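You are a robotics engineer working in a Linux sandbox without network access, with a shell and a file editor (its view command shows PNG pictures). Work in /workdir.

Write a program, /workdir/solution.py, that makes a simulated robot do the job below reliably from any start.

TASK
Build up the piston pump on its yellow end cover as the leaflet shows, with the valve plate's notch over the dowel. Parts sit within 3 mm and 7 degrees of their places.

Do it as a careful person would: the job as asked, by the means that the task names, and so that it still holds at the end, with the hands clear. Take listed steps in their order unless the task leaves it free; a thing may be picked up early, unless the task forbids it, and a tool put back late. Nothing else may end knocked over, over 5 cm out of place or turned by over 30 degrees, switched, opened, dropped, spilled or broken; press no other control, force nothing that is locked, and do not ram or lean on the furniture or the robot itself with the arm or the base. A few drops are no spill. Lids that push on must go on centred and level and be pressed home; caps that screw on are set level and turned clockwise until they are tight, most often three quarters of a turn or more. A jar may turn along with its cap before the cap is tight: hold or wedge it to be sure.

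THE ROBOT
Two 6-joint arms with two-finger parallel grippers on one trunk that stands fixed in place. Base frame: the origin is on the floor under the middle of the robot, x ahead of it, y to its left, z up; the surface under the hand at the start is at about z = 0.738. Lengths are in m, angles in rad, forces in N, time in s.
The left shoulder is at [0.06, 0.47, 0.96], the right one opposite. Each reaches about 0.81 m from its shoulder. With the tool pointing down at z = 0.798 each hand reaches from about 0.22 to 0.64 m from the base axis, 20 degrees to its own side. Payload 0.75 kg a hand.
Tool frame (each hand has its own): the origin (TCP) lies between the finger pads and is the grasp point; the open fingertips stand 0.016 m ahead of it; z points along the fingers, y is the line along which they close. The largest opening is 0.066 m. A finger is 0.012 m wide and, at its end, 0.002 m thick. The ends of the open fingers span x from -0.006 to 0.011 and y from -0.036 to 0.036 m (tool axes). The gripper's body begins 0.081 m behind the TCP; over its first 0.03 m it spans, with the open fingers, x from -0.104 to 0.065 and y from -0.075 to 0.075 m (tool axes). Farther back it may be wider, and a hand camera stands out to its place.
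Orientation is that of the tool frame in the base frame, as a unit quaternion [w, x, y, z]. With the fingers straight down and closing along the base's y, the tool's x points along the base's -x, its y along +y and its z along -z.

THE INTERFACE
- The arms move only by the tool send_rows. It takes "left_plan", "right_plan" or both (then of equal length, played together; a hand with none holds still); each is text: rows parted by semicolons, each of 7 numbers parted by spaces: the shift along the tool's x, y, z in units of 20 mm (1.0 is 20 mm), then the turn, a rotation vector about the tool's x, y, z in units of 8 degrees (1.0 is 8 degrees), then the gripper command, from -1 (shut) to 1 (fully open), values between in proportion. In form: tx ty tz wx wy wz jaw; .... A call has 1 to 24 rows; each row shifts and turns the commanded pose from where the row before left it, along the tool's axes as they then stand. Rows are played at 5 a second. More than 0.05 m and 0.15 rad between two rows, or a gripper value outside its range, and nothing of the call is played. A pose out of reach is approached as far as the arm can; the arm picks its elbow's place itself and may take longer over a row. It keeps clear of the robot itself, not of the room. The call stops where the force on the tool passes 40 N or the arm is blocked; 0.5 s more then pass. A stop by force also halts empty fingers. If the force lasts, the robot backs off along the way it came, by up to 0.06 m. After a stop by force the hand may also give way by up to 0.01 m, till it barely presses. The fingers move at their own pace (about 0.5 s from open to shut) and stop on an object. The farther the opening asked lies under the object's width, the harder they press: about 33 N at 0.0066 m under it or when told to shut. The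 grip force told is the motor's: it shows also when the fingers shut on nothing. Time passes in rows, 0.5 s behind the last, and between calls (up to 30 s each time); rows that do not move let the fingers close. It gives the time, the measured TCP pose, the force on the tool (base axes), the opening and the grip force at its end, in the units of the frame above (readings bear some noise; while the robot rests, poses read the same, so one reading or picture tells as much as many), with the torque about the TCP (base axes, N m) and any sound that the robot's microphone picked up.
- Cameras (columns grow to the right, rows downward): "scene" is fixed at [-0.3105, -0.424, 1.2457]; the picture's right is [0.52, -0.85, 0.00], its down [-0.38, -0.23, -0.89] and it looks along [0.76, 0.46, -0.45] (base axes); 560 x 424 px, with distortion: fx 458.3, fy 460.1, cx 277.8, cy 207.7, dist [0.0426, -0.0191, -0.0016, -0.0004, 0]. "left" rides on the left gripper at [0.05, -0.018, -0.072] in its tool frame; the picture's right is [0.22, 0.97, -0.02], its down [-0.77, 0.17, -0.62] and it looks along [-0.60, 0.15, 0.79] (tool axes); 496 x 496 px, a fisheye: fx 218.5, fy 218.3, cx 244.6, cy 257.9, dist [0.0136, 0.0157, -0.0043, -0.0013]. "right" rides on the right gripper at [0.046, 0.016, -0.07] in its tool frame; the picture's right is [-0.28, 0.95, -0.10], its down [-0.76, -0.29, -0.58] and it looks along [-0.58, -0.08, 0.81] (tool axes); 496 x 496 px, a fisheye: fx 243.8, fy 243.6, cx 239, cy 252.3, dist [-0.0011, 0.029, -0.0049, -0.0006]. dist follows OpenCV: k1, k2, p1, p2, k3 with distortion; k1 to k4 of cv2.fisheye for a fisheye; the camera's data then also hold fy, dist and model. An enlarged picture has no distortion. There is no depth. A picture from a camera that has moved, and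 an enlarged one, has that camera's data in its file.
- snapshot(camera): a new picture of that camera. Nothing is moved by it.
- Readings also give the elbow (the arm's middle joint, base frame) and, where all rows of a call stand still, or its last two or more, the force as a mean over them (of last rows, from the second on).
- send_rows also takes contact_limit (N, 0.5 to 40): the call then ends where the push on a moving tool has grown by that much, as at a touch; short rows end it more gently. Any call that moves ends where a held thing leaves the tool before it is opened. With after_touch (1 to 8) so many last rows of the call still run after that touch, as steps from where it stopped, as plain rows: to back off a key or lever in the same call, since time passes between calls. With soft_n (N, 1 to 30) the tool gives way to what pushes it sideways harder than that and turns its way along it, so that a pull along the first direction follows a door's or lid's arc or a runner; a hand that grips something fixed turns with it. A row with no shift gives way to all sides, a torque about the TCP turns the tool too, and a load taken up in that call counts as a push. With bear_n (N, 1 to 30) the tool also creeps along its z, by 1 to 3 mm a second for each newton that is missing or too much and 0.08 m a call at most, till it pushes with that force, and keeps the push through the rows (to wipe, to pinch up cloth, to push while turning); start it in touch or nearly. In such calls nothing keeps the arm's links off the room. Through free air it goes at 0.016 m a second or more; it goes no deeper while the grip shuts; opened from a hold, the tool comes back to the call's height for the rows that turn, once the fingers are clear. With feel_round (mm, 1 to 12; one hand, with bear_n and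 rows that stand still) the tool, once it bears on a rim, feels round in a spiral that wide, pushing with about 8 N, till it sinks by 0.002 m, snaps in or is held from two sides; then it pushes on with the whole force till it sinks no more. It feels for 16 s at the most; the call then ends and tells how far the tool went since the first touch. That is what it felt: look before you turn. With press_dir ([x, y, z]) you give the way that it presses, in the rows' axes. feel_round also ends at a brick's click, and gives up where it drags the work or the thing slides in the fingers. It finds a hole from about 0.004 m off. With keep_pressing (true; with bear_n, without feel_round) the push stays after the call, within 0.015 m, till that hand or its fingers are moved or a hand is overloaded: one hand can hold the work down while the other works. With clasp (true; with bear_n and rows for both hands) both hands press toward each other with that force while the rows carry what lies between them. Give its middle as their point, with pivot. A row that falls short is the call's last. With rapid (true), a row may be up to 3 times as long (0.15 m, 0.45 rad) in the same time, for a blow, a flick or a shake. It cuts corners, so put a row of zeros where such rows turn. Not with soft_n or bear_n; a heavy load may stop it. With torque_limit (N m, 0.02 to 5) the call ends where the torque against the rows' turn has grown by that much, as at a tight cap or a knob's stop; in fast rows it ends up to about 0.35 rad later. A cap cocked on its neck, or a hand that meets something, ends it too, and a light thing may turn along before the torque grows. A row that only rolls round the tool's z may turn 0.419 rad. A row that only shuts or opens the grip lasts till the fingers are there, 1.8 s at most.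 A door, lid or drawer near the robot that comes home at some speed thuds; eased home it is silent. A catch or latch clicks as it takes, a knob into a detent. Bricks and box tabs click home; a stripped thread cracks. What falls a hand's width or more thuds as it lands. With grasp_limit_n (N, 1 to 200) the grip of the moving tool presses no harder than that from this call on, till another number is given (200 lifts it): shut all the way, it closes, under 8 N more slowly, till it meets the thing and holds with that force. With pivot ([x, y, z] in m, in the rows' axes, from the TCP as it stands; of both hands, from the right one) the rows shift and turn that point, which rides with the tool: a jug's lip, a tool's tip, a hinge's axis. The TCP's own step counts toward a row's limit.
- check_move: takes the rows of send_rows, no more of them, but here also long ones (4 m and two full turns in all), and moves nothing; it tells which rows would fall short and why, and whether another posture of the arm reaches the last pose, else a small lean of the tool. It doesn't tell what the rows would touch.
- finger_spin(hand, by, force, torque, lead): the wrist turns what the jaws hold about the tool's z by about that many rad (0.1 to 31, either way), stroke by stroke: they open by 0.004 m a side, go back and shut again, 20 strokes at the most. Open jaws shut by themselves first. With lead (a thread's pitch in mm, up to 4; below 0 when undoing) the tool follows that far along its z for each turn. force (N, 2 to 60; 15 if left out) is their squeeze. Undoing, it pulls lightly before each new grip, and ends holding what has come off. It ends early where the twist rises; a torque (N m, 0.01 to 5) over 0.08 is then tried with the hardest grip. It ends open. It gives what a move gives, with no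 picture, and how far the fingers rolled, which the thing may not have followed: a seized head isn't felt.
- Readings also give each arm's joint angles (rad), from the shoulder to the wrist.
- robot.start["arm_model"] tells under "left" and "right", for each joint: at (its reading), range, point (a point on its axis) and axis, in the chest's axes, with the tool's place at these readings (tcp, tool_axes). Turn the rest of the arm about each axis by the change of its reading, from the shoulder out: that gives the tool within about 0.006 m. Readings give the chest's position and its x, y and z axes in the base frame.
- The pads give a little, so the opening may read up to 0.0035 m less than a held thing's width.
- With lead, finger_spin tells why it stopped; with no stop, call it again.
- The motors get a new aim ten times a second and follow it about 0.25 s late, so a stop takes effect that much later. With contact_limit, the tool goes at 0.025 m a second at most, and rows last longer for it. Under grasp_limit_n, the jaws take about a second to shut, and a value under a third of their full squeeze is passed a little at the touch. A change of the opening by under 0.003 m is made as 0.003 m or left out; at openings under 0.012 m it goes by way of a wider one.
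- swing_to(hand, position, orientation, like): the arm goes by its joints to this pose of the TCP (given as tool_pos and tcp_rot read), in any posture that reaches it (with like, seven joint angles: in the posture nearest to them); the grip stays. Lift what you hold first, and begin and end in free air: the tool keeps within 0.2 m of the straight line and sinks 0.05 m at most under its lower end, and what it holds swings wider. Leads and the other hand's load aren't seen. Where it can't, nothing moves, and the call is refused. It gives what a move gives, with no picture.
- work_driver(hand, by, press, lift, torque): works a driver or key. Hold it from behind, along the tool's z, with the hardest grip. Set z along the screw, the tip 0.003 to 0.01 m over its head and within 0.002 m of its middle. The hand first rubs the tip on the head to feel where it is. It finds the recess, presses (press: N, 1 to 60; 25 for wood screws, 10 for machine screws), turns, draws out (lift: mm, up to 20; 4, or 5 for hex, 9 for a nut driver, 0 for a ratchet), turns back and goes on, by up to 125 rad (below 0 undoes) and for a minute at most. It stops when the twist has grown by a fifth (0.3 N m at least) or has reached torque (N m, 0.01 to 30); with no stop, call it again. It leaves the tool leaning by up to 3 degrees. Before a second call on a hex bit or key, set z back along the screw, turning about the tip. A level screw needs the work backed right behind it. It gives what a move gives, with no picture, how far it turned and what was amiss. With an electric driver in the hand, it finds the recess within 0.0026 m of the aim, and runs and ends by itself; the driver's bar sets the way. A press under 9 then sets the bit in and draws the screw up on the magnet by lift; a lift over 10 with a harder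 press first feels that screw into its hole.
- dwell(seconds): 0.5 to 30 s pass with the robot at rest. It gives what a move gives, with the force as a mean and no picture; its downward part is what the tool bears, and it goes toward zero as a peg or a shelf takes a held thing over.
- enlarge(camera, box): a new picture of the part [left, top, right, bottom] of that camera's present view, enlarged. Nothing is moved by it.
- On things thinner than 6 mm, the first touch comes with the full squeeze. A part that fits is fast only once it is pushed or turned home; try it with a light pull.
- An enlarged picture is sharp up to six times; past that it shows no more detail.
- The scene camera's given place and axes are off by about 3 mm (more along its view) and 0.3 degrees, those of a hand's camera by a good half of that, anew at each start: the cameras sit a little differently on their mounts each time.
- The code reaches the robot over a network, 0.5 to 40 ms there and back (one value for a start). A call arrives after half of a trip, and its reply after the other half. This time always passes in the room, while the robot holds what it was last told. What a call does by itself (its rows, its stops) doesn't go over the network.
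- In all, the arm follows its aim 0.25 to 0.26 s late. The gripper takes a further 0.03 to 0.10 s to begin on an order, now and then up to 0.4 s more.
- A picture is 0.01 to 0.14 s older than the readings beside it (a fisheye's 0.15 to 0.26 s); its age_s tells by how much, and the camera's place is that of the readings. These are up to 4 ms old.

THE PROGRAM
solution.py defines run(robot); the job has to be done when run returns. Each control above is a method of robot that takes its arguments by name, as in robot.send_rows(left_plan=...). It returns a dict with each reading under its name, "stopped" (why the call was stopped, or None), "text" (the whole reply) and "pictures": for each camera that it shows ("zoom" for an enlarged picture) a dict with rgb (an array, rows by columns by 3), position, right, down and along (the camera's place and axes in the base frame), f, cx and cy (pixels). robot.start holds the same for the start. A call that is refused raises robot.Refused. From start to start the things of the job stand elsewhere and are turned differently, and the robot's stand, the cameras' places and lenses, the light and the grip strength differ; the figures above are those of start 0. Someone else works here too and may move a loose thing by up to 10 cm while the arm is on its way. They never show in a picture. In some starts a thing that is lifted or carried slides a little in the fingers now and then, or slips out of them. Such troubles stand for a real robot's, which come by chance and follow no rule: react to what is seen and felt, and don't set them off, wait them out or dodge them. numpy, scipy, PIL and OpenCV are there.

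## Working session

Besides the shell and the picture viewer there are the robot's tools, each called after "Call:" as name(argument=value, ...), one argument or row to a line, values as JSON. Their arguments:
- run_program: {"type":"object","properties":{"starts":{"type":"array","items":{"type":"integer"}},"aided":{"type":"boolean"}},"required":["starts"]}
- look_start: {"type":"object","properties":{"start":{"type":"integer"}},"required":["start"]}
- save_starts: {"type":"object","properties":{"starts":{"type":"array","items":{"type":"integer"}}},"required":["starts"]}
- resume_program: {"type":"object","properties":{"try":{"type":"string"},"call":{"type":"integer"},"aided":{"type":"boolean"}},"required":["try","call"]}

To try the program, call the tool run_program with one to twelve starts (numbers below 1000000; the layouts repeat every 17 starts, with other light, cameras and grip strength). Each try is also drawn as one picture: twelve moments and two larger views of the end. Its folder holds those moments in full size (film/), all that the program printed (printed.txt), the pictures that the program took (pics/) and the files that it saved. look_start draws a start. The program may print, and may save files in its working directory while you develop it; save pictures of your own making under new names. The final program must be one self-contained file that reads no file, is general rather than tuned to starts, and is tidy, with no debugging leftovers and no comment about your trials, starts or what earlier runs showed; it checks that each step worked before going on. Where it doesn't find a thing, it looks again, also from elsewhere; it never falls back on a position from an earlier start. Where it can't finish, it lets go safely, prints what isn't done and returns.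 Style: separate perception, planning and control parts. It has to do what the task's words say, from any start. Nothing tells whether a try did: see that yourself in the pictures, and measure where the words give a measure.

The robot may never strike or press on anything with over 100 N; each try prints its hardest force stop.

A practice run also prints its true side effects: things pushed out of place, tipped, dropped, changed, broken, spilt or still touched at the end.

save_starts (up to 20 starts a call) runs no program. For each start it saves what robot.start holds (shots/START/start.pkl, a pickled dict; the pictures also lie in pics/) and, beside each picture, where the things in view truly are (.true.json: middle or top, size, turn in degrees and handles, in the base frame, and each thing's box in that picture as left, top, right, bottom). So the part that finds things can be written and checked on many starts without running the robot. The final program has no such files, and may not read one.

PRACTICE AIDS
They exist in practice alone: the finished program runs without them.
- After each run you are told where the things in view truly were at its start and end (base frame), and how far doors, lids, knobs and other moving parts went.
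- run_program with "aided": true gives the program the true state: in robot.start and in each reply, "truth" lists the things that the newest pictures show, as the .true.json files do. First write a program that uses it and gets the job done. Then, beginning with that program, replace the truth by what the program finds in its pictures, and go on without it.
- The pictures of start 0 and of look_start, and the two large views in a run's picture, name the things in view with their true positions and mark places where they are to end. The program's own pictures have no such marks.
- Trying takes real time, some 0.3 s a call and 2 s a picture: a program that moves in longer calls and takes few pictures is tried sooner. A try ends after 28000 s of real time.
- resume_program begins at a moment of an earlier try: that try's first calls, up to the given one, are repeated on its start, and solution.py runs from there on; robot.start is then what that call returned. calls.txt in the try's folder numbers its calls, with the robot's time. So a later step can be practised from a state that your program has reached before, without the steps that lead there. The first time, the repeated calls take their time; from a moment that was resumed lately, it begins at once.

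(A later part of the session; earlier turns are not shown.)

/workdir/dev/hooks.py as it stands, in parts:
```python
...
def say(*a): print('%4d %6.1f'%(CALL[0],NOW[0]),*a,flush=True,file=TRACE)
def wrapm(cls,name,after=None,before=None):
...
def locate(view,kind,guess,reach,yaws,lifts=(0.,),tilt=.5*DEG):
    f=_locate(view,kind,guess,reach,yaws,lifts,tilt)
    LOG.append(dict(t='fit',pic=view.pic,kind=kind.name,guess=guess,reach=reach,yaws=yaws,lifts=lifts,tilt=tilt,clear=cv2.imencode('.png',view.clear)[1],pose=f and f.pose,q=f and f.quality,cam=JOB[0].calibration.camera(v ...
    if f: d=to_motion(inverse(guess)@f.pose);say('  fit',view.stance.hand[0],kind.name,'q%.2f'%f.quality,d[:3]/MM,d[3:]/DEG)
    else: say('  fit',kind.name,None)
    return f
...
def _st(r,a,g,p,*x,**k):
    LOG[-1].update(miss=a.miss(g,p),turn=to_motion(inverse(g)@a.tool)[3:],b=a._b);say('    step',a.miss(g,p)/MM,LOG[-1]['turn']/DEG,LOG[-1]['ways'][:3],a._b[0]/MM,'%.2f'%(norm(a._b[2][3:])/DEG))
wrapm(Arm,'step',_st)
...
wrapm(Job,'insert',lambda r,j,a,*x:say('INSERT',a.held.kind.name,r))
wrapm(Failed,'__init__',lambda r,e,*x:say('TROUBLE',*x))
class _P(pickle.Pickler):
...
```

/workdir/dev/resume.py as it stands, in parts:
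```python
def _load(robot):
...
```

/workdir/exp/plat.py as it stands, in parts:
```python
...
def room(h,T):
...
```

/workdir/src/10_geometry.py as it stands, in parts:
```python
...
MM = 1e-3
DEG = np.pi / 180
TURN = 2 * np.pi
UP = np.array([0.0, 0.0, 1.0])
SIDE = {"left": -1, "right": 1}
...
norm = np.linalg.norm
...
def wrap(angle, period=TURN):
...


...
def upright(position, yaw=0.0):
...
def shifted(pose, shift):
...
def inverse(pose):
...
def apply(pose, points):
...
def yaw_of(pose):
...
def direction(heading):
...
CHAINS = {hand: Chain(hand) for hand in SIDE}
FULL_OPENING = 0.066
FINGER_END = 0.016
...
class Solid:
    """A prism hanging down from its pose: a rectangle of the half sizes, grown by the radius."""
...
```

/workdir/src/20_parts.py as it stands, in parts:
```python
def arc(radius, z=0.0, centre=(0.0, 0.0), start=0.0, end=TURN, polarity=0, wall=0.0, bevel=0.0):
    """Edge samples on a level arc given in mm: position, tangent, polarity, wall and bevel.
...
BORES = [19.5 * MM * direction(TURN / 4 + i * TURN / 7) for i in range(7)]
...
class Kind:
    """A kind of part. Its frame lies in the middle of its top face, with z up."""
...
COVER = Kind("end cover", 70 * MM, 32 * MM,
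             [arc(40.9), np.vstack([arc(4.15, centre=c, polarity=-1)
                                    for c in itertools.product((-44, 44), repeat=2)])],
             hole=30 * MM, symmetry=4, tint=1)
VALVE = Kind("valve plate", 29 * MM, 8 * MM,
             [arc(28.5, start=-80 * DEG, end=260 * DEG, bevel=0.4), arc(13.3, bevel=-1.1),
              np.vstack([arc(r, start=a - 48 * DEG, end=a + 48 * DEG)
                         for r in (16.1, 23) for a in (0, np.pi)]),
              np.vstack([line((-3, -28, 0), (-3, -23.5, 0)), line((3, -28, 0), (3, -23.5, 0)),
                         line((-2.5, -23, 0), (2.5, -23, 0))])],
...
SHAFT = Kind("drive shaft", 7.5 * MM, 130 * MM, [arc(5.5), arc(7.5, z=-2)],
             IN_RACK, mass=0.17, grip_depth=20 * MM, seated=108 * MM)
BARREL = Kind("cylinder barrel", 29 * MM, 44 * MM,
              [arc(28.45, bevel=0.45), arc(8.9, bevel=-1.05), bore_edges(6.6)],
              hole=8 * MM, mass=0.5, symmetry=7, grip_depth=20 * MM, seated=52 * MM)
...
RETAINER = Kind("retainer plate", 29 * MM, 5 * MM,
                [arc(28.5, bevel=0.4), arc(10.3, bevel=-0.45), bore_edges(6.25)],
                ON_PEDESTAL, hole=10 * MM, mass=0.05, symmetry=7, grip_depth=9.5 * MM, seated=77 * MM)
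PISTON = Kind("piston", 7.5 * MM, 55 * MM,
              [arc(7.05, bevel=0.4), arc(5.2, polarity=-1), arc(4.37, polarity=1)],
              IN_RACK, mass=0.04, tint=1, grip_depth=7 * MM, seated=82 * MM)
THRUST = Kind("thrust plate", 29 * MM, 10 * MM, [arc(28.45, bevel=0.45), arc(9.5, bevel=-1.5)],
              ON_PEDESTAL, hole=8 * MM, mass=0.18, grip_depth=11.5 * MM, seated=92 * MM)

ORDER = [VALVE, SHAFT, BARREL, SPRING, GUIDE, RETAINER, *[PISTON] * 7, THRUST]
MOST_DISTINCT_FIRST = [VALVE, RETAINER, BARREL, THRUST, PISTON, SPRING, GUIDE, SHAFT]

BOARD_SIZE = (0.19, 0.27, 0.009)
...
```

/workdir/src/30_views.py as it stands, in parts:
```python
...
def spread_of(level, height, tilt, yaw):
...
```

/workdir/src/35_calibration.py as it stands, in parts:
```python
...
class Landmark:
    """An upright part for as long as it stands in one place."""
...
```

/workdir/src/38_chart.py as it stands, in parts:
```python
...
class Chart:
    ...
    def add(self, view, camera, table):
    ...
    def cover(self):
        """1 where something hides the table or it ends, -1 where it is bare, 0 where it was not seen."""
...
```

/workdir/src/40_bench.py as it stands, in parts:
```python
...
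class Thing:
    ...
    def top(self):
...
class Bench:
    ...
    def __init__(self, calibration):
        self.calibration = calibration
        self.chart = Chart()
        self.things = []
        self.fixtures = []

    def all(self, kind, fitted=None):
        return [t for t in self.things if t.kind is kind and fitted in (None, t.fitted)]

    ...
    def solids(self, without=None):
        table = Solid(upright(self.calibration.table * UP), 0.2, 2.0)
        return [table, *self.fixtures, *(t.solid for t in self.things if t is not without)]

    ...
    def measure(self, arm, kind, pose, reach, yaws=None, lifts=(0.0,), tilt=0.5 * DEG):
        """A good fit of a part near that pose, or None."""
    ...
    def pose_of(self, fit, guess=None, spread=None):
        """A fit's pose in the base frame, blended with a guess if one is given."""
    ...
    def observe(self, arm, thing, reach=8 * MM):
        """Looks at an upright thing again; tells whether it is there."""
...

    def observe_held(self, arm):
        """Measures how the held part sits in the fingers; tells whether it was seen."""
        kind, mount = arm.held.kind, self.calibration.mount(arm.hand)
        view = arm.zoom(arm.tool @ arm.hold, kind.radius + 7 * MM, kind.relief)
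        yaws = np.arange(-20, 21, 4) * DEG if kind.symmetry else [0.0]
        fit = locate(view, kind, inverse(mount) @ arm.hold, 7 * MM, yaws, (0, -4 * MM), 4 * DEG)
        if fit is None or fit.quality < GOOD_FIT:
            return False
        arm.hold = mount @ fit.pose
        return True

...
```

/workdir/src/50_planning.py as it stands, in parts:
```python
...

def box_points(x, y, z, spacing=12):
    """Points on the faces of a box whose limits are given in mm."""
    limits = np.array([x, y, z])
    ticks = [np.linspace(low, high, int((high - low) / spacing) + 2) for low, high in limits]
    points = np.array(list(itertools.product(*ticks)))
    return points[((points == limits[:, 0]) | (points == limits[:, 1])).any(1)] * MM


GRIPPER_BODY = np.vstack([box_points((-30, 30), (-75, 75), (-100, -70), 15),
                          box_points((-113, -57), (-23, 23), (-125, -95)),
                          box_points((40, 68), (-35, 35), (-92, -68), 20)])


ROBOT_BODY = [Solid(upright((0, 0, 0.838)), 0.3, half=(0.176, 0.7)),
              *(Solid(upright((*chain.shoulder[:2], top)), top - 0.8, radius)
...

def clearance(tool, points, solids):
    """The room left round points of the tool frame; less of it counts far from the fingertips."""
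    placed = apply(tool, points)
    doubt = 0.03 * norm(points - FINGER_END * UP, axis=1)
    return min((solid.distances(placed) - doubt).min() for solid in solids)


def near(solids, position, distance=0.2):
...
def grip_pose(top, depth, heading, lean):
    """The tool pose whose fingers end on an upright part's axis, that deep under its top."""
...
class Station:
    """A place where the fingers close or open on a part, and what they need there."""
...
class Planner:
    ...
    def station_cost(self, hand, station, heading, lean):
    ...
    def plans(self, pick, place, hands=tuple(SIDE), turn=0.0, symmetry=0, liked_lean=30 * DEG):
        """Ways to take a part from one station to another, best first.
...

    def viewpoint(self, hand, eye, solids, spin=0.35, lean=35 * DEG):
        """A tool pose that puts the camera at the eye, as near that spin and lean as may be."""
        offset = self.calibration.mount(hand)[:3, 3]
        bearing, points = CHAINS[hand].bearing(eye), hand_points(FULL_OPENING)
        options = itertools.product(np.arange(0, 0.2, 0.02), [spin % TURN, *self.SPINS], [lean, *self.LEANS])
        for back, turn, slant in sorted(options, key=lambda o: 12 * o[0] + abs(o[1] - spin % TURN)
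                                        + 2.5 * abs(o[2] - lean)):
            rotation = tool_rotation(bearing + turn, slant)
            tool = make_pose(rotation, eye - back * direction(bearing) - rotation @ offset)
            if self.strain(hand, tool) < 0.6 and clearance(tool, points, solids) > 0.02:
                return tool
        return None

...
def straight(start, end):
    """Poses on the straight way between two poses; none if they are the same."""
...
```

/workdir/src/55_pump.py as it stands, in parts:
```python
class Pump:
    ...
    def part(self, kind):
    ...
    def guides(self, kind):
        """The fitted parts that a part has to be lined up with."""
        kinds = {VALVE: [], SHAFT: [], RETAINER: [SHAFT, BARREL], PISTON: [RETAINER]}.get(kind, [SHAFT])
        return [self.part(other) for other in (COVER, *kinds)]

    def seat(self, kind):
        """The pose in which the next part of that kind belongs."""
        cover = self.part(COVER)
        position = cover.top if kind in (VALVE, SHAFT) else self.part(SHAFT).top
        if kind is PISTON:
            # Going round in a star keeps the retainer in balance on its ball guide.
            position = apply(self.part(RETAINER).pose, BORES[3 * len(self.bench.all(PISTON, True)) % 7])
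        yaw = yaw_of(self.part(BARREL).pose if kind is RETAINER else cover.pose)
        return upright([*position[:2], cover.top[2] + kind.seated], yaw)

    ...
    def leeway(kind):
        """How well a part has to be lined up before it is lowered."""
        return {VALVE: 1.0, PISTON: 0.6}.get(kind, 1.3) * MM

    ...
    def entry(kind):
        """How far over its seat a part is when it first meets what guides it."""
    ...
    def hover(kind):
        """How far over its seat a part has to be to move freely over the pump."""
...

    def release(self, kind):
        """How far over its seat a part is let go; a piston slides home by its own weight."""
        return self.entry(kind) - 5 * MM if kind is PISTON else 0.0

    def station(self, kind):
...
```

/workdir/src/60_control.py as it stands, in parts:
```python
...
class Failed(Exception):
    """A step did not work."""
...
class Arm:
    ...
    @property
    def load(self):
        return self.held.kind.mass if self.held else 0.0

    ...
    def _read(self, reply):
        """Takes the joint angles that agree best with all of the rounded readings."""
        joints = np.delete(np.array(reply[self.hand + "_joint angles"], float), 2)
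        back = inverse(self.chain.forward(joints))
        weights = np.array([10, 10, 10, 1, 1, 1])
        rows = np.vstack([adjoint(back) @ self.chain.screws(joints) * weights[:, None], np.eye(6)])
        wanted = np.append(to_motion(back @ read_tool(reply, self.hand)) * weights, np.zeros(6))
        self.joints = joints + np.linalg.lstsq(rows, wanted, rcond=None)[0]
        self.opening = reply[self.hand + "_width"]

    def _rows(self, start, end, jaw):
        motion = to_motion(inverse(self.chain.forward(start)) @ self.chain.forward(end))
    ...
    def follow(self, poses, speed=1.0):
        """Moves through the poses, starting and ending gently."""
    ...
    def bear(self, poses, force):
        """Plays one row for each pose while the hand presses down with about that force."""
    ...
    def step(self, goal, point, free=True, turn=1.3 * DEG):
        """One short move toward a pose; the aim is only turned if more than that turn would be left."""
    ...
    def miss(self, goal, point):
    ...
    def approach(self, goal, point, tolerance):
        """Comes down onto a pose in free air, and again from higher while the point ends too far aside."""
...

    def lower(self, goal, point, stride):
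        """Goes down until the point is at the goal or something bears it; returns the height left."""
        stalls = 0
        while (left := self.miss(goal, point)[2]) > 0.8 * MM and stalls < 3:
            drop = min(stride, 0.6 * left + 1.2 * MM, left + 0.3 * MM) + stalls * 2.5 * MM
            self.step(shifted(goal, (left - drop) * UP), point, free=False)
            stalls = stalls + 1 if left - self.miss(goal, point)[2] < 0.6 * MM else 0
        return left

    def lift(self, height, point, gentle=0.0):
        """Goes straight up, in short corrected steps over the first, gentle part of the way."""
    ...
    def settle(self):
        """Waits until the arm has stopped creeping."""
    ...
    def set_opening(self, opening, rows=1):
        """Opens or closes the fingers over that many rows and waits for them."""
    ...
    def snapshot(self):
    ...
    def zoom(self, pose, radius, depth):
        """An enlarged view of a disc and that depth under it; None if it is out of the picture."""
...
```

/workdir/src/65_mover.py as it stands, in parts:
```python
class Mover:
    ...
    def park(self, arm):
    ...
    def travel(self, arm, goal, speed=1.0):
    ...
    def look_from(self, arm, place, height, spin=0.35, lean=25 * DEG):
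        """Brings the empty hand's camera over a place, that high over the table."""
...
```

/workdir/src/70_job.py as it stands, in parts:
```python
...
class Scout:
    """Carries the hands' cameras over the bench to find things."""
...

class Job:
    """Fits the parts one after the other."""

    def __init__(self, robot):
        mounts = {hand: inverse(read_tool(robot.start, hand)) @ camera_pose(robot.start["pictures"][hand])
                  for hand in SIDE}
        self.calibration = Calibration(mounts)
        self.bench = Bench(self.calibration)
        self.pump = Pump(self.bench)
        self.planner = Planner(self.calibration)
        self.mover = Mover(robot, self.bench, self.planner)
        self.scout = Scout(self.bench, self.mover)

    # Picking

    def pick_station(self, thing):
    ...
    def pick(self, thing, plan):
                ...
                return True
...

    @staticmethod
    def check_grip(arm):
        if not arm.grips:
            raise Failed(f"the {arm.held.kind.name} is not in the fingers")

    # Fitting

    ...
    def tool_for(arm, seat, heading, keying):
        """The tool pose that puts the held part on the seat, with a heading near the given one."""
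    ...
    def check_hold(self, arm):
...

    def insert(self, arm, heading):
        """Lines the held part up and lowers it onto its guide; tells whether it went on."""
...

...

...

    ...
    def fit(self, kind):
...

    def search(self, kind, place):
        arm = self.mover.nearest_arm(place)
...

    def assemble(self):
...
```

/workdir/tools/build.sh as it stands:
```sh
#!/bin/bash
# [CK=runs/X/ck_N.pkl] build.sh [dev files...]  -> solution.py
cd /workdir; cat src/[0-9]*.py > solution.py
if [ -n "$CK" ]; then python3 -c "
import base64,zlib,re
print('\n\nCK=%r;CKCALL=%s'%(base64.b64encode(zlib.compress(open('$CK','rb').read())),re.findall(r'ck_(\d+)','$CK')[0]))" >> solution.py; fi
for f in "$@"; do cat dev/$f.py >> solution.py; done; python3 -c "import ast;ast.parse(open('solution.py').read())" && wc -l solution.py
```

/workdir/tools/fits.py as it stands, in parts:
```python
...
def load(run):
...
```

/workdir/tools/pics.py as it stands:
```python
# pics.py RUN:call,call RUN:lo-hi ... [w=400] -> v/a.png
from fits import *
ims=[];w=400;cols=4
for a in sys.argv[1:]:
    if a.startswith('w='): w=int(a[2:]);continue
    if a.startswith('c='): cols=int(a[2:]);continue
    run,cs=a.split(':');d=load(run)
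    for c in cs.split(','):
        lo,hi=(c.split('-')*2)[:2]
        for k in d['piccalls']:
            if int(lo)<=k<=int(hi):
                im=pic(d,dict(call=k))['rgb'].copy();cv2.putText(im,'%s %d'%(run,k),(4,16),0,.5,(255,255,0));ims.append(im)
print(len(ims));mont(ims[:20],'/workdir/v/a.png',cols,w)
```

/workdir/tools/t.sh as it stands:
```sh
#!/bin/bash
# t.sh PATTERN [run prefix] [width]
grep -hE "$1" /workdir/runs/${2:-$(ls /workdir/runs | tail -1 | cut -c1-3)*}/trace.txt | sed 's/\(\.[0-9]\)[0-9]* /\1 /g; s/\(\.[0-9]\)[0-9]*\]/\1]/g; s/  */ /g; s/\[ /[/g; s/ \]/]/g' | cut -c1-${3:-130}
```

```bash
cd /workdir && cat > dev/x1.py <<'EOF'
def _run(robot):
    job=_load(robot);b=job.bench;m=job.mover;p=job.pump
    globals()['_P']=type('P',(),dict(__init__=lambda *a:None,dump=lambda *a:None))
    L=m.arms['left'];cover=p.part(COVER);ret=p.part(RETAINER)
    head=-82*DEG;ret.pose=upright([*ret.top[:2],cover.top[2]+.077],yaw_of(ret.pose));ret.mark=None
    goal=shifted(grip_pose(ret.top,7.5*MM,head,75*DEG),6*MM*direction(head));point=apply(inverse(goal),ret.top)
    m.travel(L,shifted(goal,.04*UP));L.set_opening(.066);L.settle()
    def see(a,k=RETAINER,tilt=4*DEG):
        t=p.part(k);f=b.measure(a,k,t.pose,.006,yaws=[-.1,0,.1],tilt=tilt)
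        if f: P=b.pose_of(f);say(' X see',a.hand,k.name,'%.2f'%f.quality,(P-cover.pose)[:3,3]/MM,P[:2,2]/DEG,'%.1f'%(wrap(yaw_of(P),TURN/7)/DEG));return P
    see(L);see(L,BARREL,.01)
    L.approach(shifted(goal,9*MM*UP),point,1.5*MM);L.lower(goal,point,5*MM);see(L)
    L.set_opening(.055,rows=5);L.set_opening(0);L.settle();see(L);see(L,BARREL,.01);L.snapshot()
    m.parked.add('left')
    def watch(arm,*a): L.zoom(shifted(cover.pose,0.11*UP),0.03,0.06);say(' X pic',*a,arm._ft[:3])
    def ins(arm,heading):
        kind=PISTON;entry,hover=p.entry(kind),p.hover(kind)
        seated=lambda:job.tool_for(arm,p.seat(kind),heading,0)
        aside=(cover.top-p.seat(kind)[:3,3])*[1,1,0]-(0.035+kind.radius)*direction(heading)
        m.travel(arm,shifted(seated(),(hover+4*MM)*UP+aside),0.7)
        def held():
            arm.settle();h=arm.hold.copy();b.observe_held(arm);arm.hold[:3,:3]=h[:3,:3]
        held();b.observe(arm,cover);see(L);P=see(arm)
        if P is not None: ret.pose=P
        arm.follow(straight(arm.tool,shifted(seated(),hover*UP)),0.4);held()
        goal,foot=seated(),apply(arm.hold,-kind.height*UP)
        arm.approach(shifted(goal,(entry+2*MM)*UP),foot,0.8*MM);watch(arm,'above')
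        n=len(b.all(PISTON,True))
        for h in [(48,45,42,39,35,30,25,21,18),(48,45,42,39),(48,44,39,32,27)][n]:
            arm.step(shifted(goal,h*MM*UP),foot,free=False);miss=arm.miss(shifted(goal,h*MM*UP),foot)/MM;watch(arm,h,miss)
            if miss[2]>13: break
        return True
    job.insert=ins
    def ver(arm,t,h):
        watch(arm,'gone');t.pose=p.seat(PISTON);t.fitted=True
    job.verify=ver
    p.release=lambda k:18*MM
    old=job.planner.plans
    job.planner.plans=lambda *a,**k:(q for q in old(*a,**k,hands=['right']) if 55*DEG<wrap(q.place_heading)<125*DEG and q.lean>30*DEG)
    for i in range(3): job.fit(PISTON)
EOF
CK=runs/018_start10/ck_492.pkl tools/build.sh hooks resume x1
```

```text
1953 solution.py
```

Call:
resume_program(
  try="018_start10",
  call=492,
)

```text
start 10: the program ran to its end; ended at 739 s after 198 calls; force stops 0; side effects: us pump retainer is still touched; picture: runs/035_start10/film.png
truly, at the start (base frame, m): valve plate middle [0.421, 0.117, 0.762], turned -126.0 degrees; cylinder barrel middle [0.51, 0.175, 0.771], turned -136.0 degrees; barrel spring middle [0.26, 0.115, 0.746], turned 5.0 degrees; ball guide middle [0.485, 0.323, 0.757], turned -91.0 degrees; retainer plate middle [0.394, 0.201, 0.76], turned 88.0 degrees; drive shaft middle [0.483, -0.364, 0.809], turned 89.0 degrees; thrust plate middle [0.368, 0.285, 0.763], turned 46.0 degrees; pump piston middle [0.322, -0.054, 0.767], turned -8.0 degrees; pump piston middle [0.334, -0.238, 0.767], turned -27.0 degrees; pump piston middle [0.333, -0.352, 0.767], turned 163.0 degrees; pump piston middle [0.478, -0.458, 0.767], turned 119.0 degrees; pump piston middle [0.523, -0.142, 0.767], turned -19.0 degrees; pump piston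 middle [0.427, -0.188, 0.767], turned -143.0 degrees; pump piston middle [0.615, -0.281, 0.767], turned -168.0 degrees; parts board middle [0.441, 0.215, 0.75], turned -73.0 degrees; pump end cover middle [0.466, -0.056, 0.759], turned -72.0 degrees
truly, at the end (base frame, m): valve plate middle [0.466, -0.056, 0.776], turned -73.0 degrees; cylinder barrel middle [0.467, -0.057, 0.802], turned -135.0 degrees; barrel spring middle [0.467, -0.057, 0.83], turned 44.0 degrees; ball guide middle [0.467, -0.058, 0.844], turned -105.0 degrees; retainer plate middle [0.467, -0.058, 0.848], turned 123.0 degrees; drive shaft middle [0.466, -0.057, 0.815], turned 121.0 degrees; thrust plate middle [0.368, 0.285, 0.763], turned 46.0 degrees; pump piston middle [0.46, -0.039, 0.851], turned -16.0 degrees; pump piston middle [0.334, -0.238, 0.767], turned -27.0 degrees; pump piston middle [0.333, -0.352, 0.767], turned 163.0 degrees; pump piston middle [0.478, -0.458, 0.767], turned 119.0 degrees; pump piston middle [0.478, -0.04, 0.865], turned -17.0 degrees; pump piston middle [0.427, -0.188, 0.767], turned -143.0 degrees; pump piston middle [0.471, -0.078, 0.864], turned -145.0 degrees; pump end cover middle [0.466, -0.056, 0.759], turned -72.0 degrees; piston block middle [0.448, -0.305, 0.755], turned -83.0 degrees
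```

```bash
cd /workdir; tools/t.sh ' X |PICK|TROUBLE|Error|open 0' '' 100
```

```text
 495 539.4 X see left retainer plate 0.9 [0.3 -0.7 77.2] [-0.0 0.1] 18.4
 506 549.7 X see left retainer plate 0.9 [0.6 -1.0 76.5] [-0.0 0.1] 18.6
 508 553.0 open 0.0 -> 56.7
 510 553.8 X see left retainer plate 0.9 [0.5 -0.5 77.2] [-0.2 0.1] 18.4
 512 553.8 PICK piston [325.2 -54.6 794.9] right lean 33 head 122 -> 112 cost 0.9 real 29 cpu 2
 529 577.4 open 0.0 -> 13.4
 539 589.3 X see left retainer plate 0.9 [-0.0 -0.6 77.0] [-0.4 -0.0] 18.6
 540 589.3 X see right retainer plate 0.9 [0.2 -2.2 75.6] [1.4 -1.7] 17.6
 558 607.3 X pic above [4.9 3.2 1.8]
 560 608.7 X pic 48 [0.4 0.8 2.4] [2.6 1.5 2.]
 562 610.0 X pic 45 [-0.7 0.9 0.0] [3.4 2.1 4.1]
 564 611.1 X pic 42 [-0.4 1.1 2.9] [1.1 1. 3.5]
 566 612.7 X pic 39 [-0.9 1.1 4.6] [-3.5 -2.2 4.8]
 568 614.4 X pic 35 [-0.9 0.8 3.4] [-4.7 -2.5 4.4]
 570 616.2 X pic 30 [-0.2 1.6 4.5] [-4.6 -2.6 5.1]
 572 617.9 X pic 25 [0.0 1.7 3.1] [-9.9 -7.5 3.1]
 574 619.5 X pic 21 [0.4 1.9 0.8] [3.6 3.1 5.5]
 576 620.8 X pic 18 [0.3 2.4 2.9] [5.3 3.7 9.2]
 579 623.9 X pic gone [-0.9 -0.6 -3.3]
 579 623.9 PICK piston [615.7 -283.2 793.6] right lean 33 head 54 -> 79 cost 0.0 real 349 cpu 5
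 596 644.2 open 0.0 -> 13.4
 606 656.3 X see left retainer plate 0.8 [0.8 -0.3 77.3] [0.2 0.6] 18.3
 607 656.3 X see right retainer plate 0.9 [0.8 -1.5 76.5] [-0.3 -2.9] 17.8
 618 666.5 X pic above [-2.4 -1.7 1.1]
 620 667.8 X pic 48 [-0.2 -0.0 0.0] [-5.4 -2.7 0.1]
 622 668.9 X pic 45 [0.9 -0.2 1.5] [-6.1 -3.1 0.7]
 624 670.3 X pic 42 [2.0 1.0 4.0] [-7.7 -5.3 1.9]
 626 671.8 X pic 39 [2.8 2.5 1.8] [3. 3.4 4.7]
 629 675.3 X pic gone [-0.4 -0.9 -3.8]
 629 675.3 PICK piston [524.2 -143.4 793.6] right lean 33 head 60 -> 60 cost 1.0 real 624 cpu 7
 644 691.6 open 0.0 -> 13.4
 655 702.9 X see right retainer plate 0.7 [2.5 -2. 79.1] [5.8 -17.8] 20.4
 677 725.6 X pic above [4.1 2.5 2.5]
 679 727.0 X pic 48 [1.6 1.8 5.2] [-4.8 -5.6 2.8]
 681 728.7 X pic 44 [3.0 4.6 5.1] [4.9 6.5 6.9]
 683 730.7 X pic 39 [2.8 4.4 9.9] [-5.5 -3.3 3.]
 685 733.2 X pic 32 [1.8 6.0 11.0] [0.1 0.7 8.]
 687 735.8 X pic 27 [1.9 5.3 10.8] [-0.8 0.7 6.2]
 690 738.8 X pic gone [0.6 -0.4 -3.2]
```

```bash
cd /workdir && python3 tools/pics.py 035_start10:562,566,574,579,624,626,629,690 w=400 c=4
```

```text
8
```

View /workdir/v/a.png

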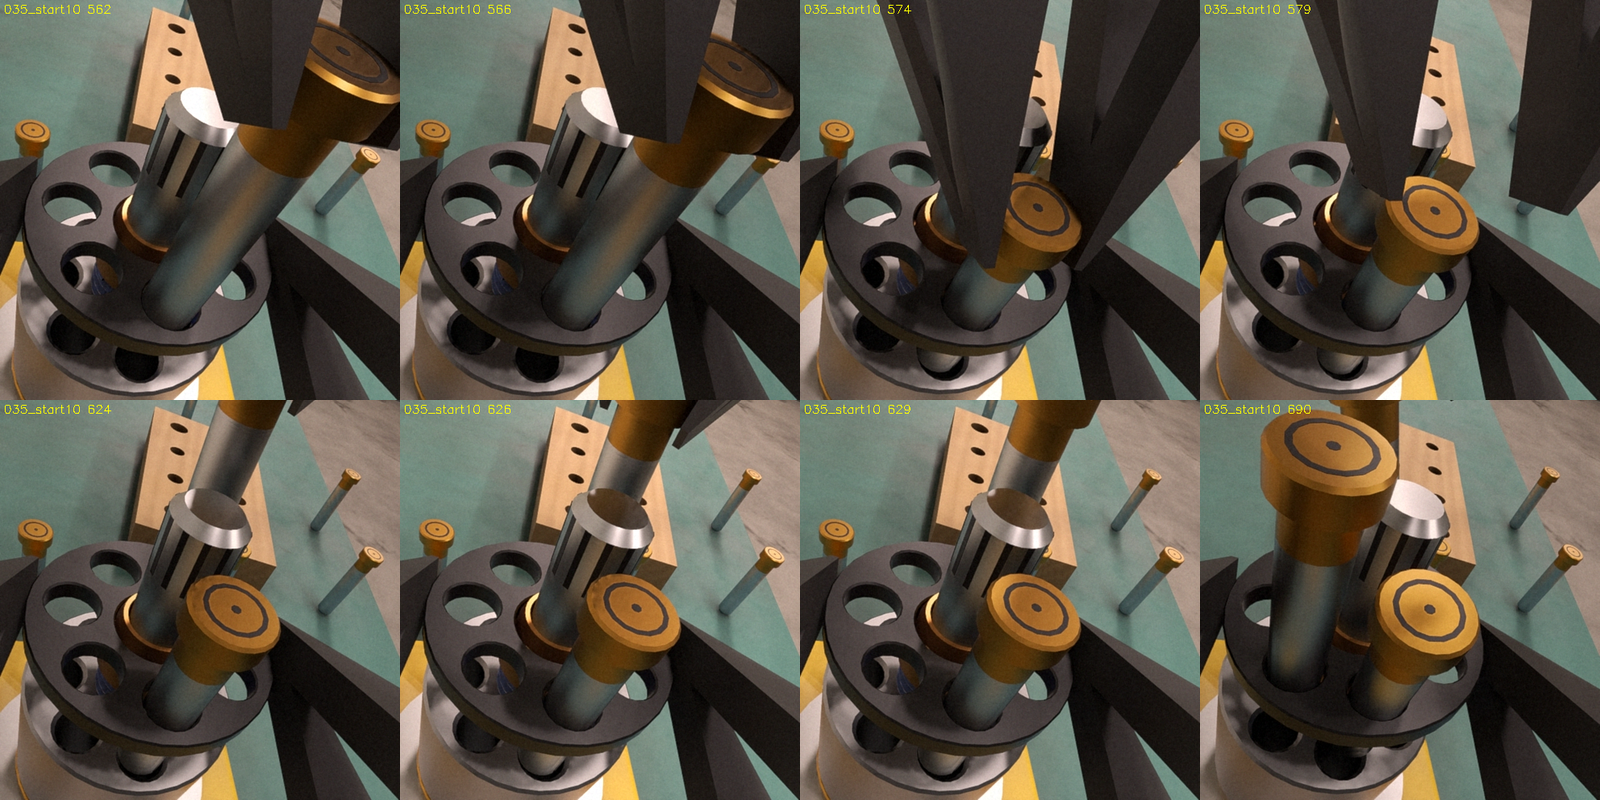

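```bash
cd /workdir && cat > tools/m5.py <<'EOF'
from fits import *
d=load(sys.argv[1]);lo,hi=map(int,sys.argv[2:4])
for e in d['log']:
    if e['t']=='send' and lo<=e['call']<=hi and 'miss' in e: print(e['call'],'fz %.1f z %.1f'%(e['ft'][2],e['tool'][2,3]/MM),(e['miss']/MM).round(1),(e['turn']/DEG).round(1))
EOF
tools/t.sh 'HELD|INSERT|rec end' 018_start3 | tail -13 | head -5; tools/t.sh INSERT 018_start3
```

```text
 40 55.0 rec end cover [451.5 11.9 776.5] 15.8 dz -0.0
 202 198.5 HELD valve plate True [0.1 0.1 0.2] [1.1 0.3 -2.0]
 203 198.5 rec end cover [451.3 11.8 775.2] -74.2 dz 0.2
 207 201.9 HELD valve plate True [-0.1 0.4 -0.] [-0.0 -0.0 -0.0]
 221 220.7 INSERT valve plate False
 221 220.7 INSERT valve plate False
 248 248.8 INSERT valve plate False
 269 270.2 INSERT valve plate False
```

```bash
cd /workdir && python3 tools/m5.py 018_start3 208 221;python3 tools/m5.py 018_start3 241 246; python3 tools/m5.py 018_start3 262 267; tools/t.sh 'HELD|PICK|rec valve' 018_start3; python3 tools/fits.py 018_start3 'c>185' 
```

```text
208 fz 0.6 z 804.2 [ 0.1 -0.1 -0.2] [-0.2  0.4 -0. ]
209 fz 1.0 z 801.3 [ 0.3 -0.3  0.4] [-0.1  0.4 -0. ]
210 fz 1.1 z 799.9 [ 0.4 -0.1  1.5] [-0.1  0.4 -0. ]
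211 fz 0.0 z 797.4 [ 0.3 -0.2  1. ] [-0.1  0.4 -0.2]
212 fz 1.8 z 795.6 [ 0.3 -0.3  0.2] [-0.1  0.4 -0.2]
213 fz 0.8 z 793.7 [ 0.9 -1.7  2.1] [-0.2  0.4 -0.1]
214 fz 5.1 z 793.9 [ 3.4 -2.9  4.3] [0.1 1.3 0. ]
215 fz 4.5 z 793.9 [ 3.4 -3.   6.5] [0.1 1.3 0. ]
216 fz 6.1 z 791.5 [ 5.3 -2.   6.6] [ 0.2  1.4 -0.2]
217 fz 9.6 z 791.5 [ 5.3 -1.9  3.1] [ 0.3  1.3 -0.3]
218 fz 8.5 z 791.5 [ 5.3 -1.9  5.6] [ 0.3  1.3 -0.3]
219 fz 5.9 z 791.6 [ 5.5 -2.3  8.3] [ 0.3  1.4 -0.2]
220 fz -5.1 z 796.5 [-1.1  0.4 -5.2] [-0.3 -1.   0.4]
241 fz 1.5 z 797.2 [0.8 1.3 0.6] [ 0.1  0.3 -0.3]
242 fz 1.4 z 796.2 [0.1 0.3 0.6] [ 0.2  0.4 -0.3]
243 fz 0.7 z 791.8 [-0.1  0.2 -0.4] [ 0.2  0.3 -0.3]
244 fz 4.0 z 791.8 [ 0.4 -0.8  3.2] [ 0.3  0.6 -0.3]
245 fz 7.4 z 791.7 [ 0.9 -1.2  5.6] [ 0.3  0.8 -0.4]
246 fz 11.1 z 791.7 [ 1.  -1.3  8.1] [ 0.4  0.8 -0.4]
262 fz 0.5 z 798.6 [ 0.8 -1.1  1.9] [-0.1  0.3 -0.3]
263 fz 1.2 z 794.8 [ 0.6 -0.4 -0.8] [ 0.2  0.9 -0.2]
264 fz 0.0 z 792.1 [ 0.2 -0.5  1.3] [ 0.1  0.9 -0.3]
265 fz 3.4 z 791.7 [ 0.2 -0.6  2.9] [ 0.1  0.9 -0.3]
266 fz 5.5 z 791.7 [ 0.7 -1.1  5.6] [ 0.2  1.1 -0.4]
267 fz 11.1 z 791.7 [ 0.8 -1.2  8. ] [ 0.2  1.1 -0.1]
 75 88.7 rec valve plate [410.6 212.8 769.8] 133.2 dz -0.5
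 177 161.9 PICK valve plate [410.6 212.8 769.8] left lean 27 head 143 -> -64 cost 2.3 real 155 cpu 12
 182 170.4 rec valve plate [410.4 213.6 768.9] 133.3 dz 0.2
 186 173.5 rec valve plate [410.6 213.9 769.1] 133.3 dz 0.1
 202 198.5 HELD valve plate True [0.1 0.1 0.2] [1.1 0.3 -2.0]
 207 201.9 HELD valve plate True [-0.1 0.4 -0.] [-0.0 -0.0 -0.0]
 226 225.3 HELD valve plate True [0.1 -0.4 0.1] [0.0 0.0 0.0]
 231 228.9 HELD valve plate True [-0.0 0.3 -0.0] [-0.0 -0.0 -0.0]
 253 253.4 HELD valve plate True [-0.0 -0.3 0.1] [-0.0 0.0 0.0]
 258 256.7 HELD valve plate True [-0.1 0.4 -0.2] [-0.0 -0.0 -0.0]
10
```

```bash
cd /workdir && cp -r src /tmp/src_before_piston && python3 - <<'EOF'
from tools.sub import sub
sub('20_parts.py','''ORDER = [VALVE''','''

def rotor(count):
    """The retainer with that many pistons home in it; its frame lies level with their heads."""
    holes = [arc(6.25, -5, bore / MM, bevel=-0.38) for bore in BORES[count:]]
    heads = [arc(radius, 0, bore / MM, polarity=polarity)
             for bore in BORES[:count] for radius, polarity in ((5.2, -1), (4.37, 1))]
    return Kind("retainer plate", 29 * MM, 10 * MM, [np.vstack([arc(28.5, -5, bevel=0.4), *holes, *heads])])


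ROTORS = [rotor(count) for count in range(8)]
ORDER = [VALVE''')
sub('20_parts.py','''seated=92 * MM)



def''','''seated=92 * MM)


def''')

# bench
sub('40_bench.py','''        self.fixtures = []

''','''        self.fixtures = []
        self.standing_hand = []

''')
sub('40_bench.py','''[table, *self.fixtures, *(t.solid''','''[table, *self.fixtures, *self.standing_hand, *(t.solid''')
sub('40_bench.py','''    def observe_held(self, arm):''','''    def observe_rotor(self, arm):
        """Looks at the fitted retainer together with the pistons in it; tells whether it is there."""
        retainer, count = self.all(RETAINER)[0], len(self.all(PISTON, fitted=True))
        guess = shifted(retainer.pose, (PISTON.seated - RETAINER.seated) * UP)
        fit = self.measure(arm, ROTORS[count], guess, 6 * MM, np.arange(-24, 25, 3) * DEG)
        if fit:
            seen = self.pose_of(fit, guess, spread_of(0.05, 0.3 * MM, 0.15 * DEG, 0.5))
            self.set_rotor(upright([*seen[:2, 3], retainer.top[2]], yaw_of(seen)))
        return fit is not None

    def set_rotor(self, pose):
        """Gives the fitted retainer a new pose; the pistons in it go along."""
        retainer = self.all(RETAINER)[0]
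        motion = pose @ inverse(retainer.pose)
        for thing in (retainer, *self.all(PISTON, fitted=True)):
            thing.pose, thing.mark = motion @ thing.pose, None

    def find_over(self, arm, kind, seat, highest):
        """The pose of a part on its seat or up to that far straight over it, or None."""
        for height in np.arange(0, highest + 4 * MM, 7 * MM):
            guess = shifted(seat, height * UP)
            fit = self.measure(arm, kind, guess, 4 * MM, lifts=(0, 3.5 * MM))
            if fit:
                return self.pose_of(fit, upright(guess[:3, 3], yaw_of(self.pose_of(fit))),
                                    spread_of(0.8 * MM, 0.02, 0.5 * DEG, 0.5))
        return None

    def observe_held(self, arm):''')
sub('40_bench.py','''yaws, (0, -4 * MM), 4 * DEG)''','''yaws, (0, -4 * MM),
                     (0.3 if kind.height > 4 * kind.radius else 4) * DEG)''')

# planning
sub('50_planning.py','''GRIPPER_BODY = np.vstack([box_points((-30, 30), (-75, 75), (-100, -70), 15),
                          box_points((-113, -57), (-23, 23), (-125, -95)),
                          box_points((40, 68), (-35, 35), (-92, -68), 20)])


''','''GRIPPER_BOXES = [((-30, 30), (-75, 75), (-100, -70)), ((-113, -57), (-23, 23), (-125, -95)),
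                 ((40, 68), (-35, 35), (-92, -68))]
GRIPPER_BODY = np.vstack([box_points(*box) for box in GRIPPER_BOXES])
''')
sub('50_planning.py','spacing=12','spacing=15')
sub('50_planning.py','''def clearance(''','''def hand_solids(tool):
    """A hand that stands wide open, as an obstacle for the other."""
    wrist = ((-35, 35), (-40, 40), (-240, -100))
    fingers = [(x, sorted(side * np.array(y)), z) for side in (-1, 1)
               for x, y, z in (((-6, 13), (29, 36), (-5, 16)), ((-30, 24), (29, 56), (-70, -5)))]
    solids = []
    for box in np.array([*GRIPPER_BOXES, wrist, *fingers]) * MM:
        size = box[:, 1] - box[:, 0]
        solids.append(Solid(tool @ upright([*box[:2].mean(1), box[2, 1]]), size[2], half=tuple(size[:2] / 2)))
    return solids


def clearance(''')
sub('50_planning.py','''    def viewpoint(self''','''    def steadying_grip(self, hand, station, stroke):
        """The heading and lean of a low grip that can turn a part clockwise by a stroke, ending there."""
        bearing = CHAINS[hand].bearing(station.top)

        def cost(grip):
            heading, lean = grip
            return (sum(self.station_cost(hand, station, heading + back, lean) for back in (0, stroke / 2, stroke))
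                    + 2 * (heading - bearing) - 3 * lean)

        best = min(itertools.product(bearing - np.arange(30, 56, 5) * DEG, np.arange(52, 70, 4) * DEG), key=cost)
        return best if np.isfinite(cost(best)) else None

    def viewpoint(self''')

# pump
sub('55_pump.py','''        kinds = {VALVE: [], SHAFT: [], RETAINER: [SHAFT, BARREL], PISTON: [RETAINER]}.get(kind, [SHAFT])
''','''        kinds = {VALVE: [], SHAFT: [], RETAINER: [SHAFT, BARREL], PISTON: []}.get(kind, [SHAFT])
''')
sub('55_pump.py','''            # Going round in a star keeps the retainer in balance on its ball guide.
            position = apply(self.part(RETAINER).pose, BORES[3 * len(self.bench.all(PISTON, True)) % 7])''','''            position = apply(self.part(RETAINER).pose, BORES[len(self.bench.all(PISTON, fitted=True))])''')
sub('55_pump.py','''    @staticmethod
    def keying(kind):
        """In how many turned positions a part fits; 0 if in any."""
        return 0 if kind is BARREL else kind.symmetry

''','')
sub('55_pump.py','{VALVE: 1.0, PISTON: 0.6}.get(kind, 1.3) * MM','(1.0 if kind is VALVE else 1.3) * MM')
sub('55_pump.py','''    def release(self, kind):
        """How far over its seat a part is let go; a piston slides home by its own weight."""
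        return self.entry(kind) - 5 * MM if kind is PISTON else 0.0
''','''    @staticmethod
    def release(kind):
        """How far over its seat a part is let go; the fingers have no room between the pistons' heads."""
        return 11 * MM if kind is PISTON else 0.0
''')

# control
sub('60_control.py','''        self.opening = reply[self.hand + "_width"]
''','''        self.opening = reply[self.hand + "_width"]
        self.upward_force = reply[self.hand + "_ft_force"][2]
''')
sub('60_control.py','''    def lower(self, goal, point, stride):
        """Goes down until the point is at the goal or something bears it; returns the height left."""
        stalls = 0
        while (left := self.miss(goal, point)[2]) > 0.8 * MM and stalls < 3:
            drop = min(stride, 0.6 * left + 1.2 * MM, left + 0.3 * MM) + stalls * 2.5 * MM
''','''    def lower(self, goal, point, stride, force=6.0):
        """Goes down until the point is at the goal or something bears that force; returns the height left."""
        stalls, unloaded = 0, self.upward_force
        while (left := self.miss(goal, point)[2]) > 0.8 * MM:
            push = self.upward_force - unloaded
            if stalls > 5 or push > force + (0 if stalls > 1 else 8):
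                break
            drop = min(stride, 0.6 * left + 1.2 * MM, left + 0.3 * MM) + min(stalls, 2) * 1.5 * MM
''')

# job
sub('70_job.py','''class Job:
    """Fits the parts one after the other."""
''','''class Steady:
    """The left hand, holding the retainer down on its guide while the right one fits the pistons.

    The pistons are a friction fit in the retainer and would tip it. The same hand turns the
    retainer from bore to bore, so that each piston goes in on the side where there is room.
    """

    STROKE = 27 * DEG
    FORCE = 8.0

    def __init__(self, pump, mover):
        self.pump, self.bench, self.mover = pump, pump.bench, mover
        self.arm = mover.arms["left"]
        self.heading = self.lean = self.grip = None

    def _pose(self, back):
        heading, top = self.heading + back, self.pump.part(RETAINER).top
        return grip_pose(top + 4 * MM * direction(heading), 11 * MM, heading, self.lean)

    def _look(self):
        self.arm.settle()
        if not self.bench.observe_rotor(self.arm):
            raise Failed("the retainer plate cannot be made out on the pump")

    def _turn_wanted(self):
        """How far clockwise the retainer has to go before the next piston, in strokes that are worth while."""
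        retainer = self.pump.part(RETAINER)
        last_place = CHAINS["right"].bearing(retainer.top) + 228 * DEG
        if not self.bench.all(PISTON, fitted=True):
            pitch, yaw = TURN / 7, yaw_of(retainer.pose)
            retainer.pose = upright(retainer.top, yaw + (last_place - TURN / 4 - yaw) // pitch * pitch)
            offset = wrap(yaw - yaw_of(self.pump.part(BARREL).pose), pitch)
            return offset if abs(offset) > 2.5 * DEG else 0.0
        x, y, _ = self.pump.seat(PISTON)[:3, 3] - retainer.top
        return self.STROKE if wrap(np.arctan2(y, x) - last_place) > 0 else 0.0

    def _come(self):
        top = self.pump.part(RETAINER).top
        station = Station(top, 11 * MM, FULL_OPENING, 0.03, near(self.bench.solids(), top))
        grip = self.mover.planner.steadying_grip(self.arm.hand, station, self.STROKE)
        if grip is None:
            raise Failed("there is no room to hold the retainer plate")
        self.heading, self.lean = grip
        self.mover.travel(self.arm, shifted(self._pose(0), station.rise * UP))
        self.arm.set_opening(FULL_OPENING)
        self.mover.parked.add(self.arm.hand)
        self._look()

    def _close(self, back):
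        goal = self._pose(back)
        point = apply(inverse(goal), self.pump.part(RETAINER).top)
        self.arm.follow(straight(self.arm.tool, shifted(goal, 5 * MM * UP)), 0.5)
        self.arm.approach(goal, point, 2 * MM)
        self.arm.set_opening(2 * RETAINER.radius - 3 * MM, rows=3)
        self.arm.set_opening(0.0)
        self.grip = self.arm.tool

    def _open(self):
        if self.grip is not None:
            self.arm.bear([self.grip] * 2, 0.0)
            self.grip = None
        self.arm.set_opening(FULL_OPENING)

    def hold(self):
        """Holds the retainer with the next bore in its working place."""
        if self.heading is None:
            self._come()
        for _ in range(8):
            turn = self._turn_wanted()
            if not turn and self.grip is not None:
                self.arm.bear([self.grip] * 2, self.FORCE)
                self.bench.standing_hand = hand_solids(self.arm.tool)
                return
            self._open()
            self._close(max(turn, 0))
            retainer = self.pump.part(RETAINER).pose
            turned = [retainer @ upright((0, 0, 0), -angle) for angle in np.linspace(0, turn, 9 if turn else 2)]
            poses = [pose @ inverse(retainer) @ self.grip for pose in turned]
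            self.arm.bear(poses, 3.0)
            self.grip = poses[-1]
            self.bench.set_rotor(turned[-1])
            self._look()
        raise Failed("the retainer plate does not turn")

    def leave(self):
        """Lets go and lifts the hand clear of the pump."""
        if self.heading is not None:
            self.heading, self.bench.standing_hand = None, []
            self.mover.parked.discard(self.arm.hand)
            self._open()
            self.arm.lift(0.04, FINGER_END * UP)


class Job:
    """Fits the parts one after the other."""
''')
sub('70_job.py','''        self.scout = Scout(self.bench, self.mover)
''','''        self.scout = Scout(self.bench, self.mover)
        self.steady = Steady(self.pump, self.mover)
''')
s=open('src/70_job.py').read()
a=s.index('    def insert(self');b=s.index('    def search(self')
s=s[:a]+'''    def look_at_guides(self, arm, kind):
        for guide in self.pump.guides(kind):
            self.bench.observe(arm, guide)
        if kind is PISTON:
            self.bench.observe_rotor(arm)

    def insert(self, arm, heading):
        """Lines the held part up and lowers it onto its guide; tells whether it went on."""
        kind, pump = arm.held.kind, self.pump
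        entry, hover = pump.entry(kind), pump.hover(kind)

        def seated():
            return self.tool_for(arm, pump.seat(kind), heading, kind.symmetry)

        aside = (pump.part(COVER).top - pump.seat(kind)[:3, 3]) * [1, 1, 0] - (0.035 + kind.radius) * direction(heading)
        self.mover.travel(arm, shifted(seated(), (hover + 4 * MM) * UP + aside), 0.7)
        self.check_hold(arm)
        self.look_at_guides(arm, kind)
        arm.follow(straight(arm.tool, shifted(seated(), hover * UP)), 0.4)
        self.check_hold(arm)
        goal, foot = seated(), apply(arm.hold, -kind.height * UP)
        arm.approach(shifted(goal, (entry + 2 * MM) * UP), foot, pump.leeway(kind))
        if kind is PISTON:
            went_in = arm.lower(shifted(goal, pump.release(kind) * UP), arm.hold[:3, 3], 5 * MM, 12.0) < 8 * MM
        else:
            went_in = arm.lower(shifted(goal, (entry - 5.5 * MM) * UP), foot, 4 * MM) < 3.5 * MM
            if went_in:
                arm.lower(goal, foot, 0.013)
        if not went_in:
            above = arm.miss(goal, foot)[2]
            arm.lift(hover - above, foot, entry + 8 * MM - above)
        return went_in

    def let_go(self, arm, opening, rise):
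        thing, arm.held = arm.held, None
        thing.pose, thing.mark = arm.tool @ arm.hold, None
        arm.bear([arm.tool] * 2, 0.0)
        arm.set_opening(opening, rows=3)
        arm.lift(rise, arm.hold[:3, 3])

    def press_piston(self, arm, plan, height):
        """Pushes a piston home, from that high over its seat, with the tips of the closed fingers."""
        spot = self.pump.seat(PISTON)[:3, 3] - 2.5 * MM * direction(plan.place_heading)
        goal = grip_pose(spot, 3 * MM, plan.place_heading, plan.lean)
        point = apply(inverse(goal), spot)
        self.mover.travel(arm, shifted(goal, (height + 0.016) * UP), 0.6)
        arm.set_opening(0.0)
        arm.approach(shifted(goal, (height + 6 * MM) * UP), point, 1.8 * MM)
        arm.lower(goal, point, 5 * MM, 8.0)
        arm.bear([arm.tool] * 2, 0.0)

    def inspect(self, arm, kind, plan):
        """Looks where a part that was let go over its seat has come to rest; None if not on the pump."""
        seat = self.pump.seat(kind)[:3, 3]
        spin = wrap(plan.place_heading - arm.chain.bearing(seat)) * -SIDE[arm.hand]
        self.mover.look_from(arm, seat - 0.05 * direction(plan.place_heading), 0.25, spin, 38 * DEG)
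        self.look_at_guides(arm, kind)
        return self.bench.find_over(arm, kind, self.pump.seat(kind), self.pump.entry(kind))

    def fit(self, kind):
        if kind is PISTON:
            self.steady.hold()
        else:
            self.steady.leave()
        station = self.pump.station(kind)
        options = []
        for thing in self.bench.all(kind, False):
            turn = yaw_of(self.pump.seat(kind)) - yaw_of(thing.pose)
            plan = next(self.planner.plans(self.pick_station(thing), station, ["right"] if kind is PISTON else SIDE,
                                           turn, kind.symmetry), None)
            if plan:
                options.append((plan, thing))
        if not options:
            raise Failed(f"no way to fit the {kind.name}")
        plan, thing = min(options, key=lambda option: option[0].cost)
        arm = self.mover.arms[plan.hand]
        self.pick(thing, plan)
        if not any(self.insert(arm, plan.place_heading) for _ in range(3)):
            raise Failed(f"the {kind.name} does not go in")
        self.let_go(arm, station.opening, station.depth + 0.012)
        for _ in range(3):
            if kind is PISTON:
                self.press_piston(arm, plan, thing.top[2] - self.pump.seat(kind)[2, 3])
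            pose = self.inspect(arm, kind, plan)
            seat = self.pump.seat(kind)
            if pose is None:
                print('UNVERIFIED', kind.name)
                pose = seat
            thing.pose = pose
            if kind is not PISTON or pose[2, 3] - seat[2, 3] < 1.8 * MM:
                break
        thing.pose = upright([*pose[:2, 3], seat[2, 3]], yaw_of(pose))
        thing.mark = Landmark(np.append(thing.top, yaw_of(pose)), COVER.height + kind.seated)
        thing.fitted = True

'''+s[b:]
open('src/70_job.py','w').write(s)
h=open('dev/hooks.py').read()
h=h.replace("wrapm(Failed,","""wrapm(Bench,'observe_rotor',lambda r,b,a:say('  ROTOR',a.hand,r,(b.all(RETAINER)[0].top-b.all(COVER)[0].top)/MM,'%.1f'%(yaw_of(b.all(RETAINER)[0].pose)/DEG)))
wrapm(Bench,'find_over',lambda r,b,a,k,seat,*x:say('SITS',k.name,None if r is None else (r-seat)[:3,3]/MM,'' if r is None else '%.1f'%(wrap(yaw_of(r)-yaw_of(seat),TURN/max(k.symmetry,1))/DEG)))
wrapm(Arm,'lower',lambda r,a,*x,**k:say('  LOWER %.1f f %.1f -> %.1f'%(r/MM,a._f0,a.upward_force)),lambda a,*x,**k:setattr(a,'_f0',a.upward_force))
wrapm(Steady,'hold',lambda r,s:say('STEADY %.0f %.0f'%(s.heading/DEG,s.lean/DEG),s.arm._ft))
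wrapm(Failed,""").replace("kind=kind.name,guess","kind=kind.name if kind not in ROTORS else 'rotor%d'%ROTORS.index(kind),guess").replace("LOG[-1]['ways'][:3],a._b[0]/MM,'%.2f'%(norm(a._b[2][3:])/DEG))","'f %.1f'%a.upward_force)")
open('dev/hooks.py','w').write(h)
f=open('tools/fits.py').read().replace("def load(","KINDS.update({'rotor%d'%i:k for i,k in enumerate(ROTORS)})\ndef load(");open('tools/fits.py','w').write(f)
EOF
cat > dev/x1.py <<'EOF'
def _run(robot):
    job=_load(robot);job.steady=Steady(job.pump,job.mover);job.bench.standing_hand=[]
    r=job.pump.part(RETAINER);r.pose=upright([*r.top[:2],job.pump.part(COVER).top[2]+.077],yaw_of(r.pose))
    job.assemble()
    for arm in job.mover.arms.values(): job.mover.park(arm)
EOF
CK=runs/018_start10/ck_492.pkl tools/build.sh hooks resume x1
```

```text
2107 solution.py
```

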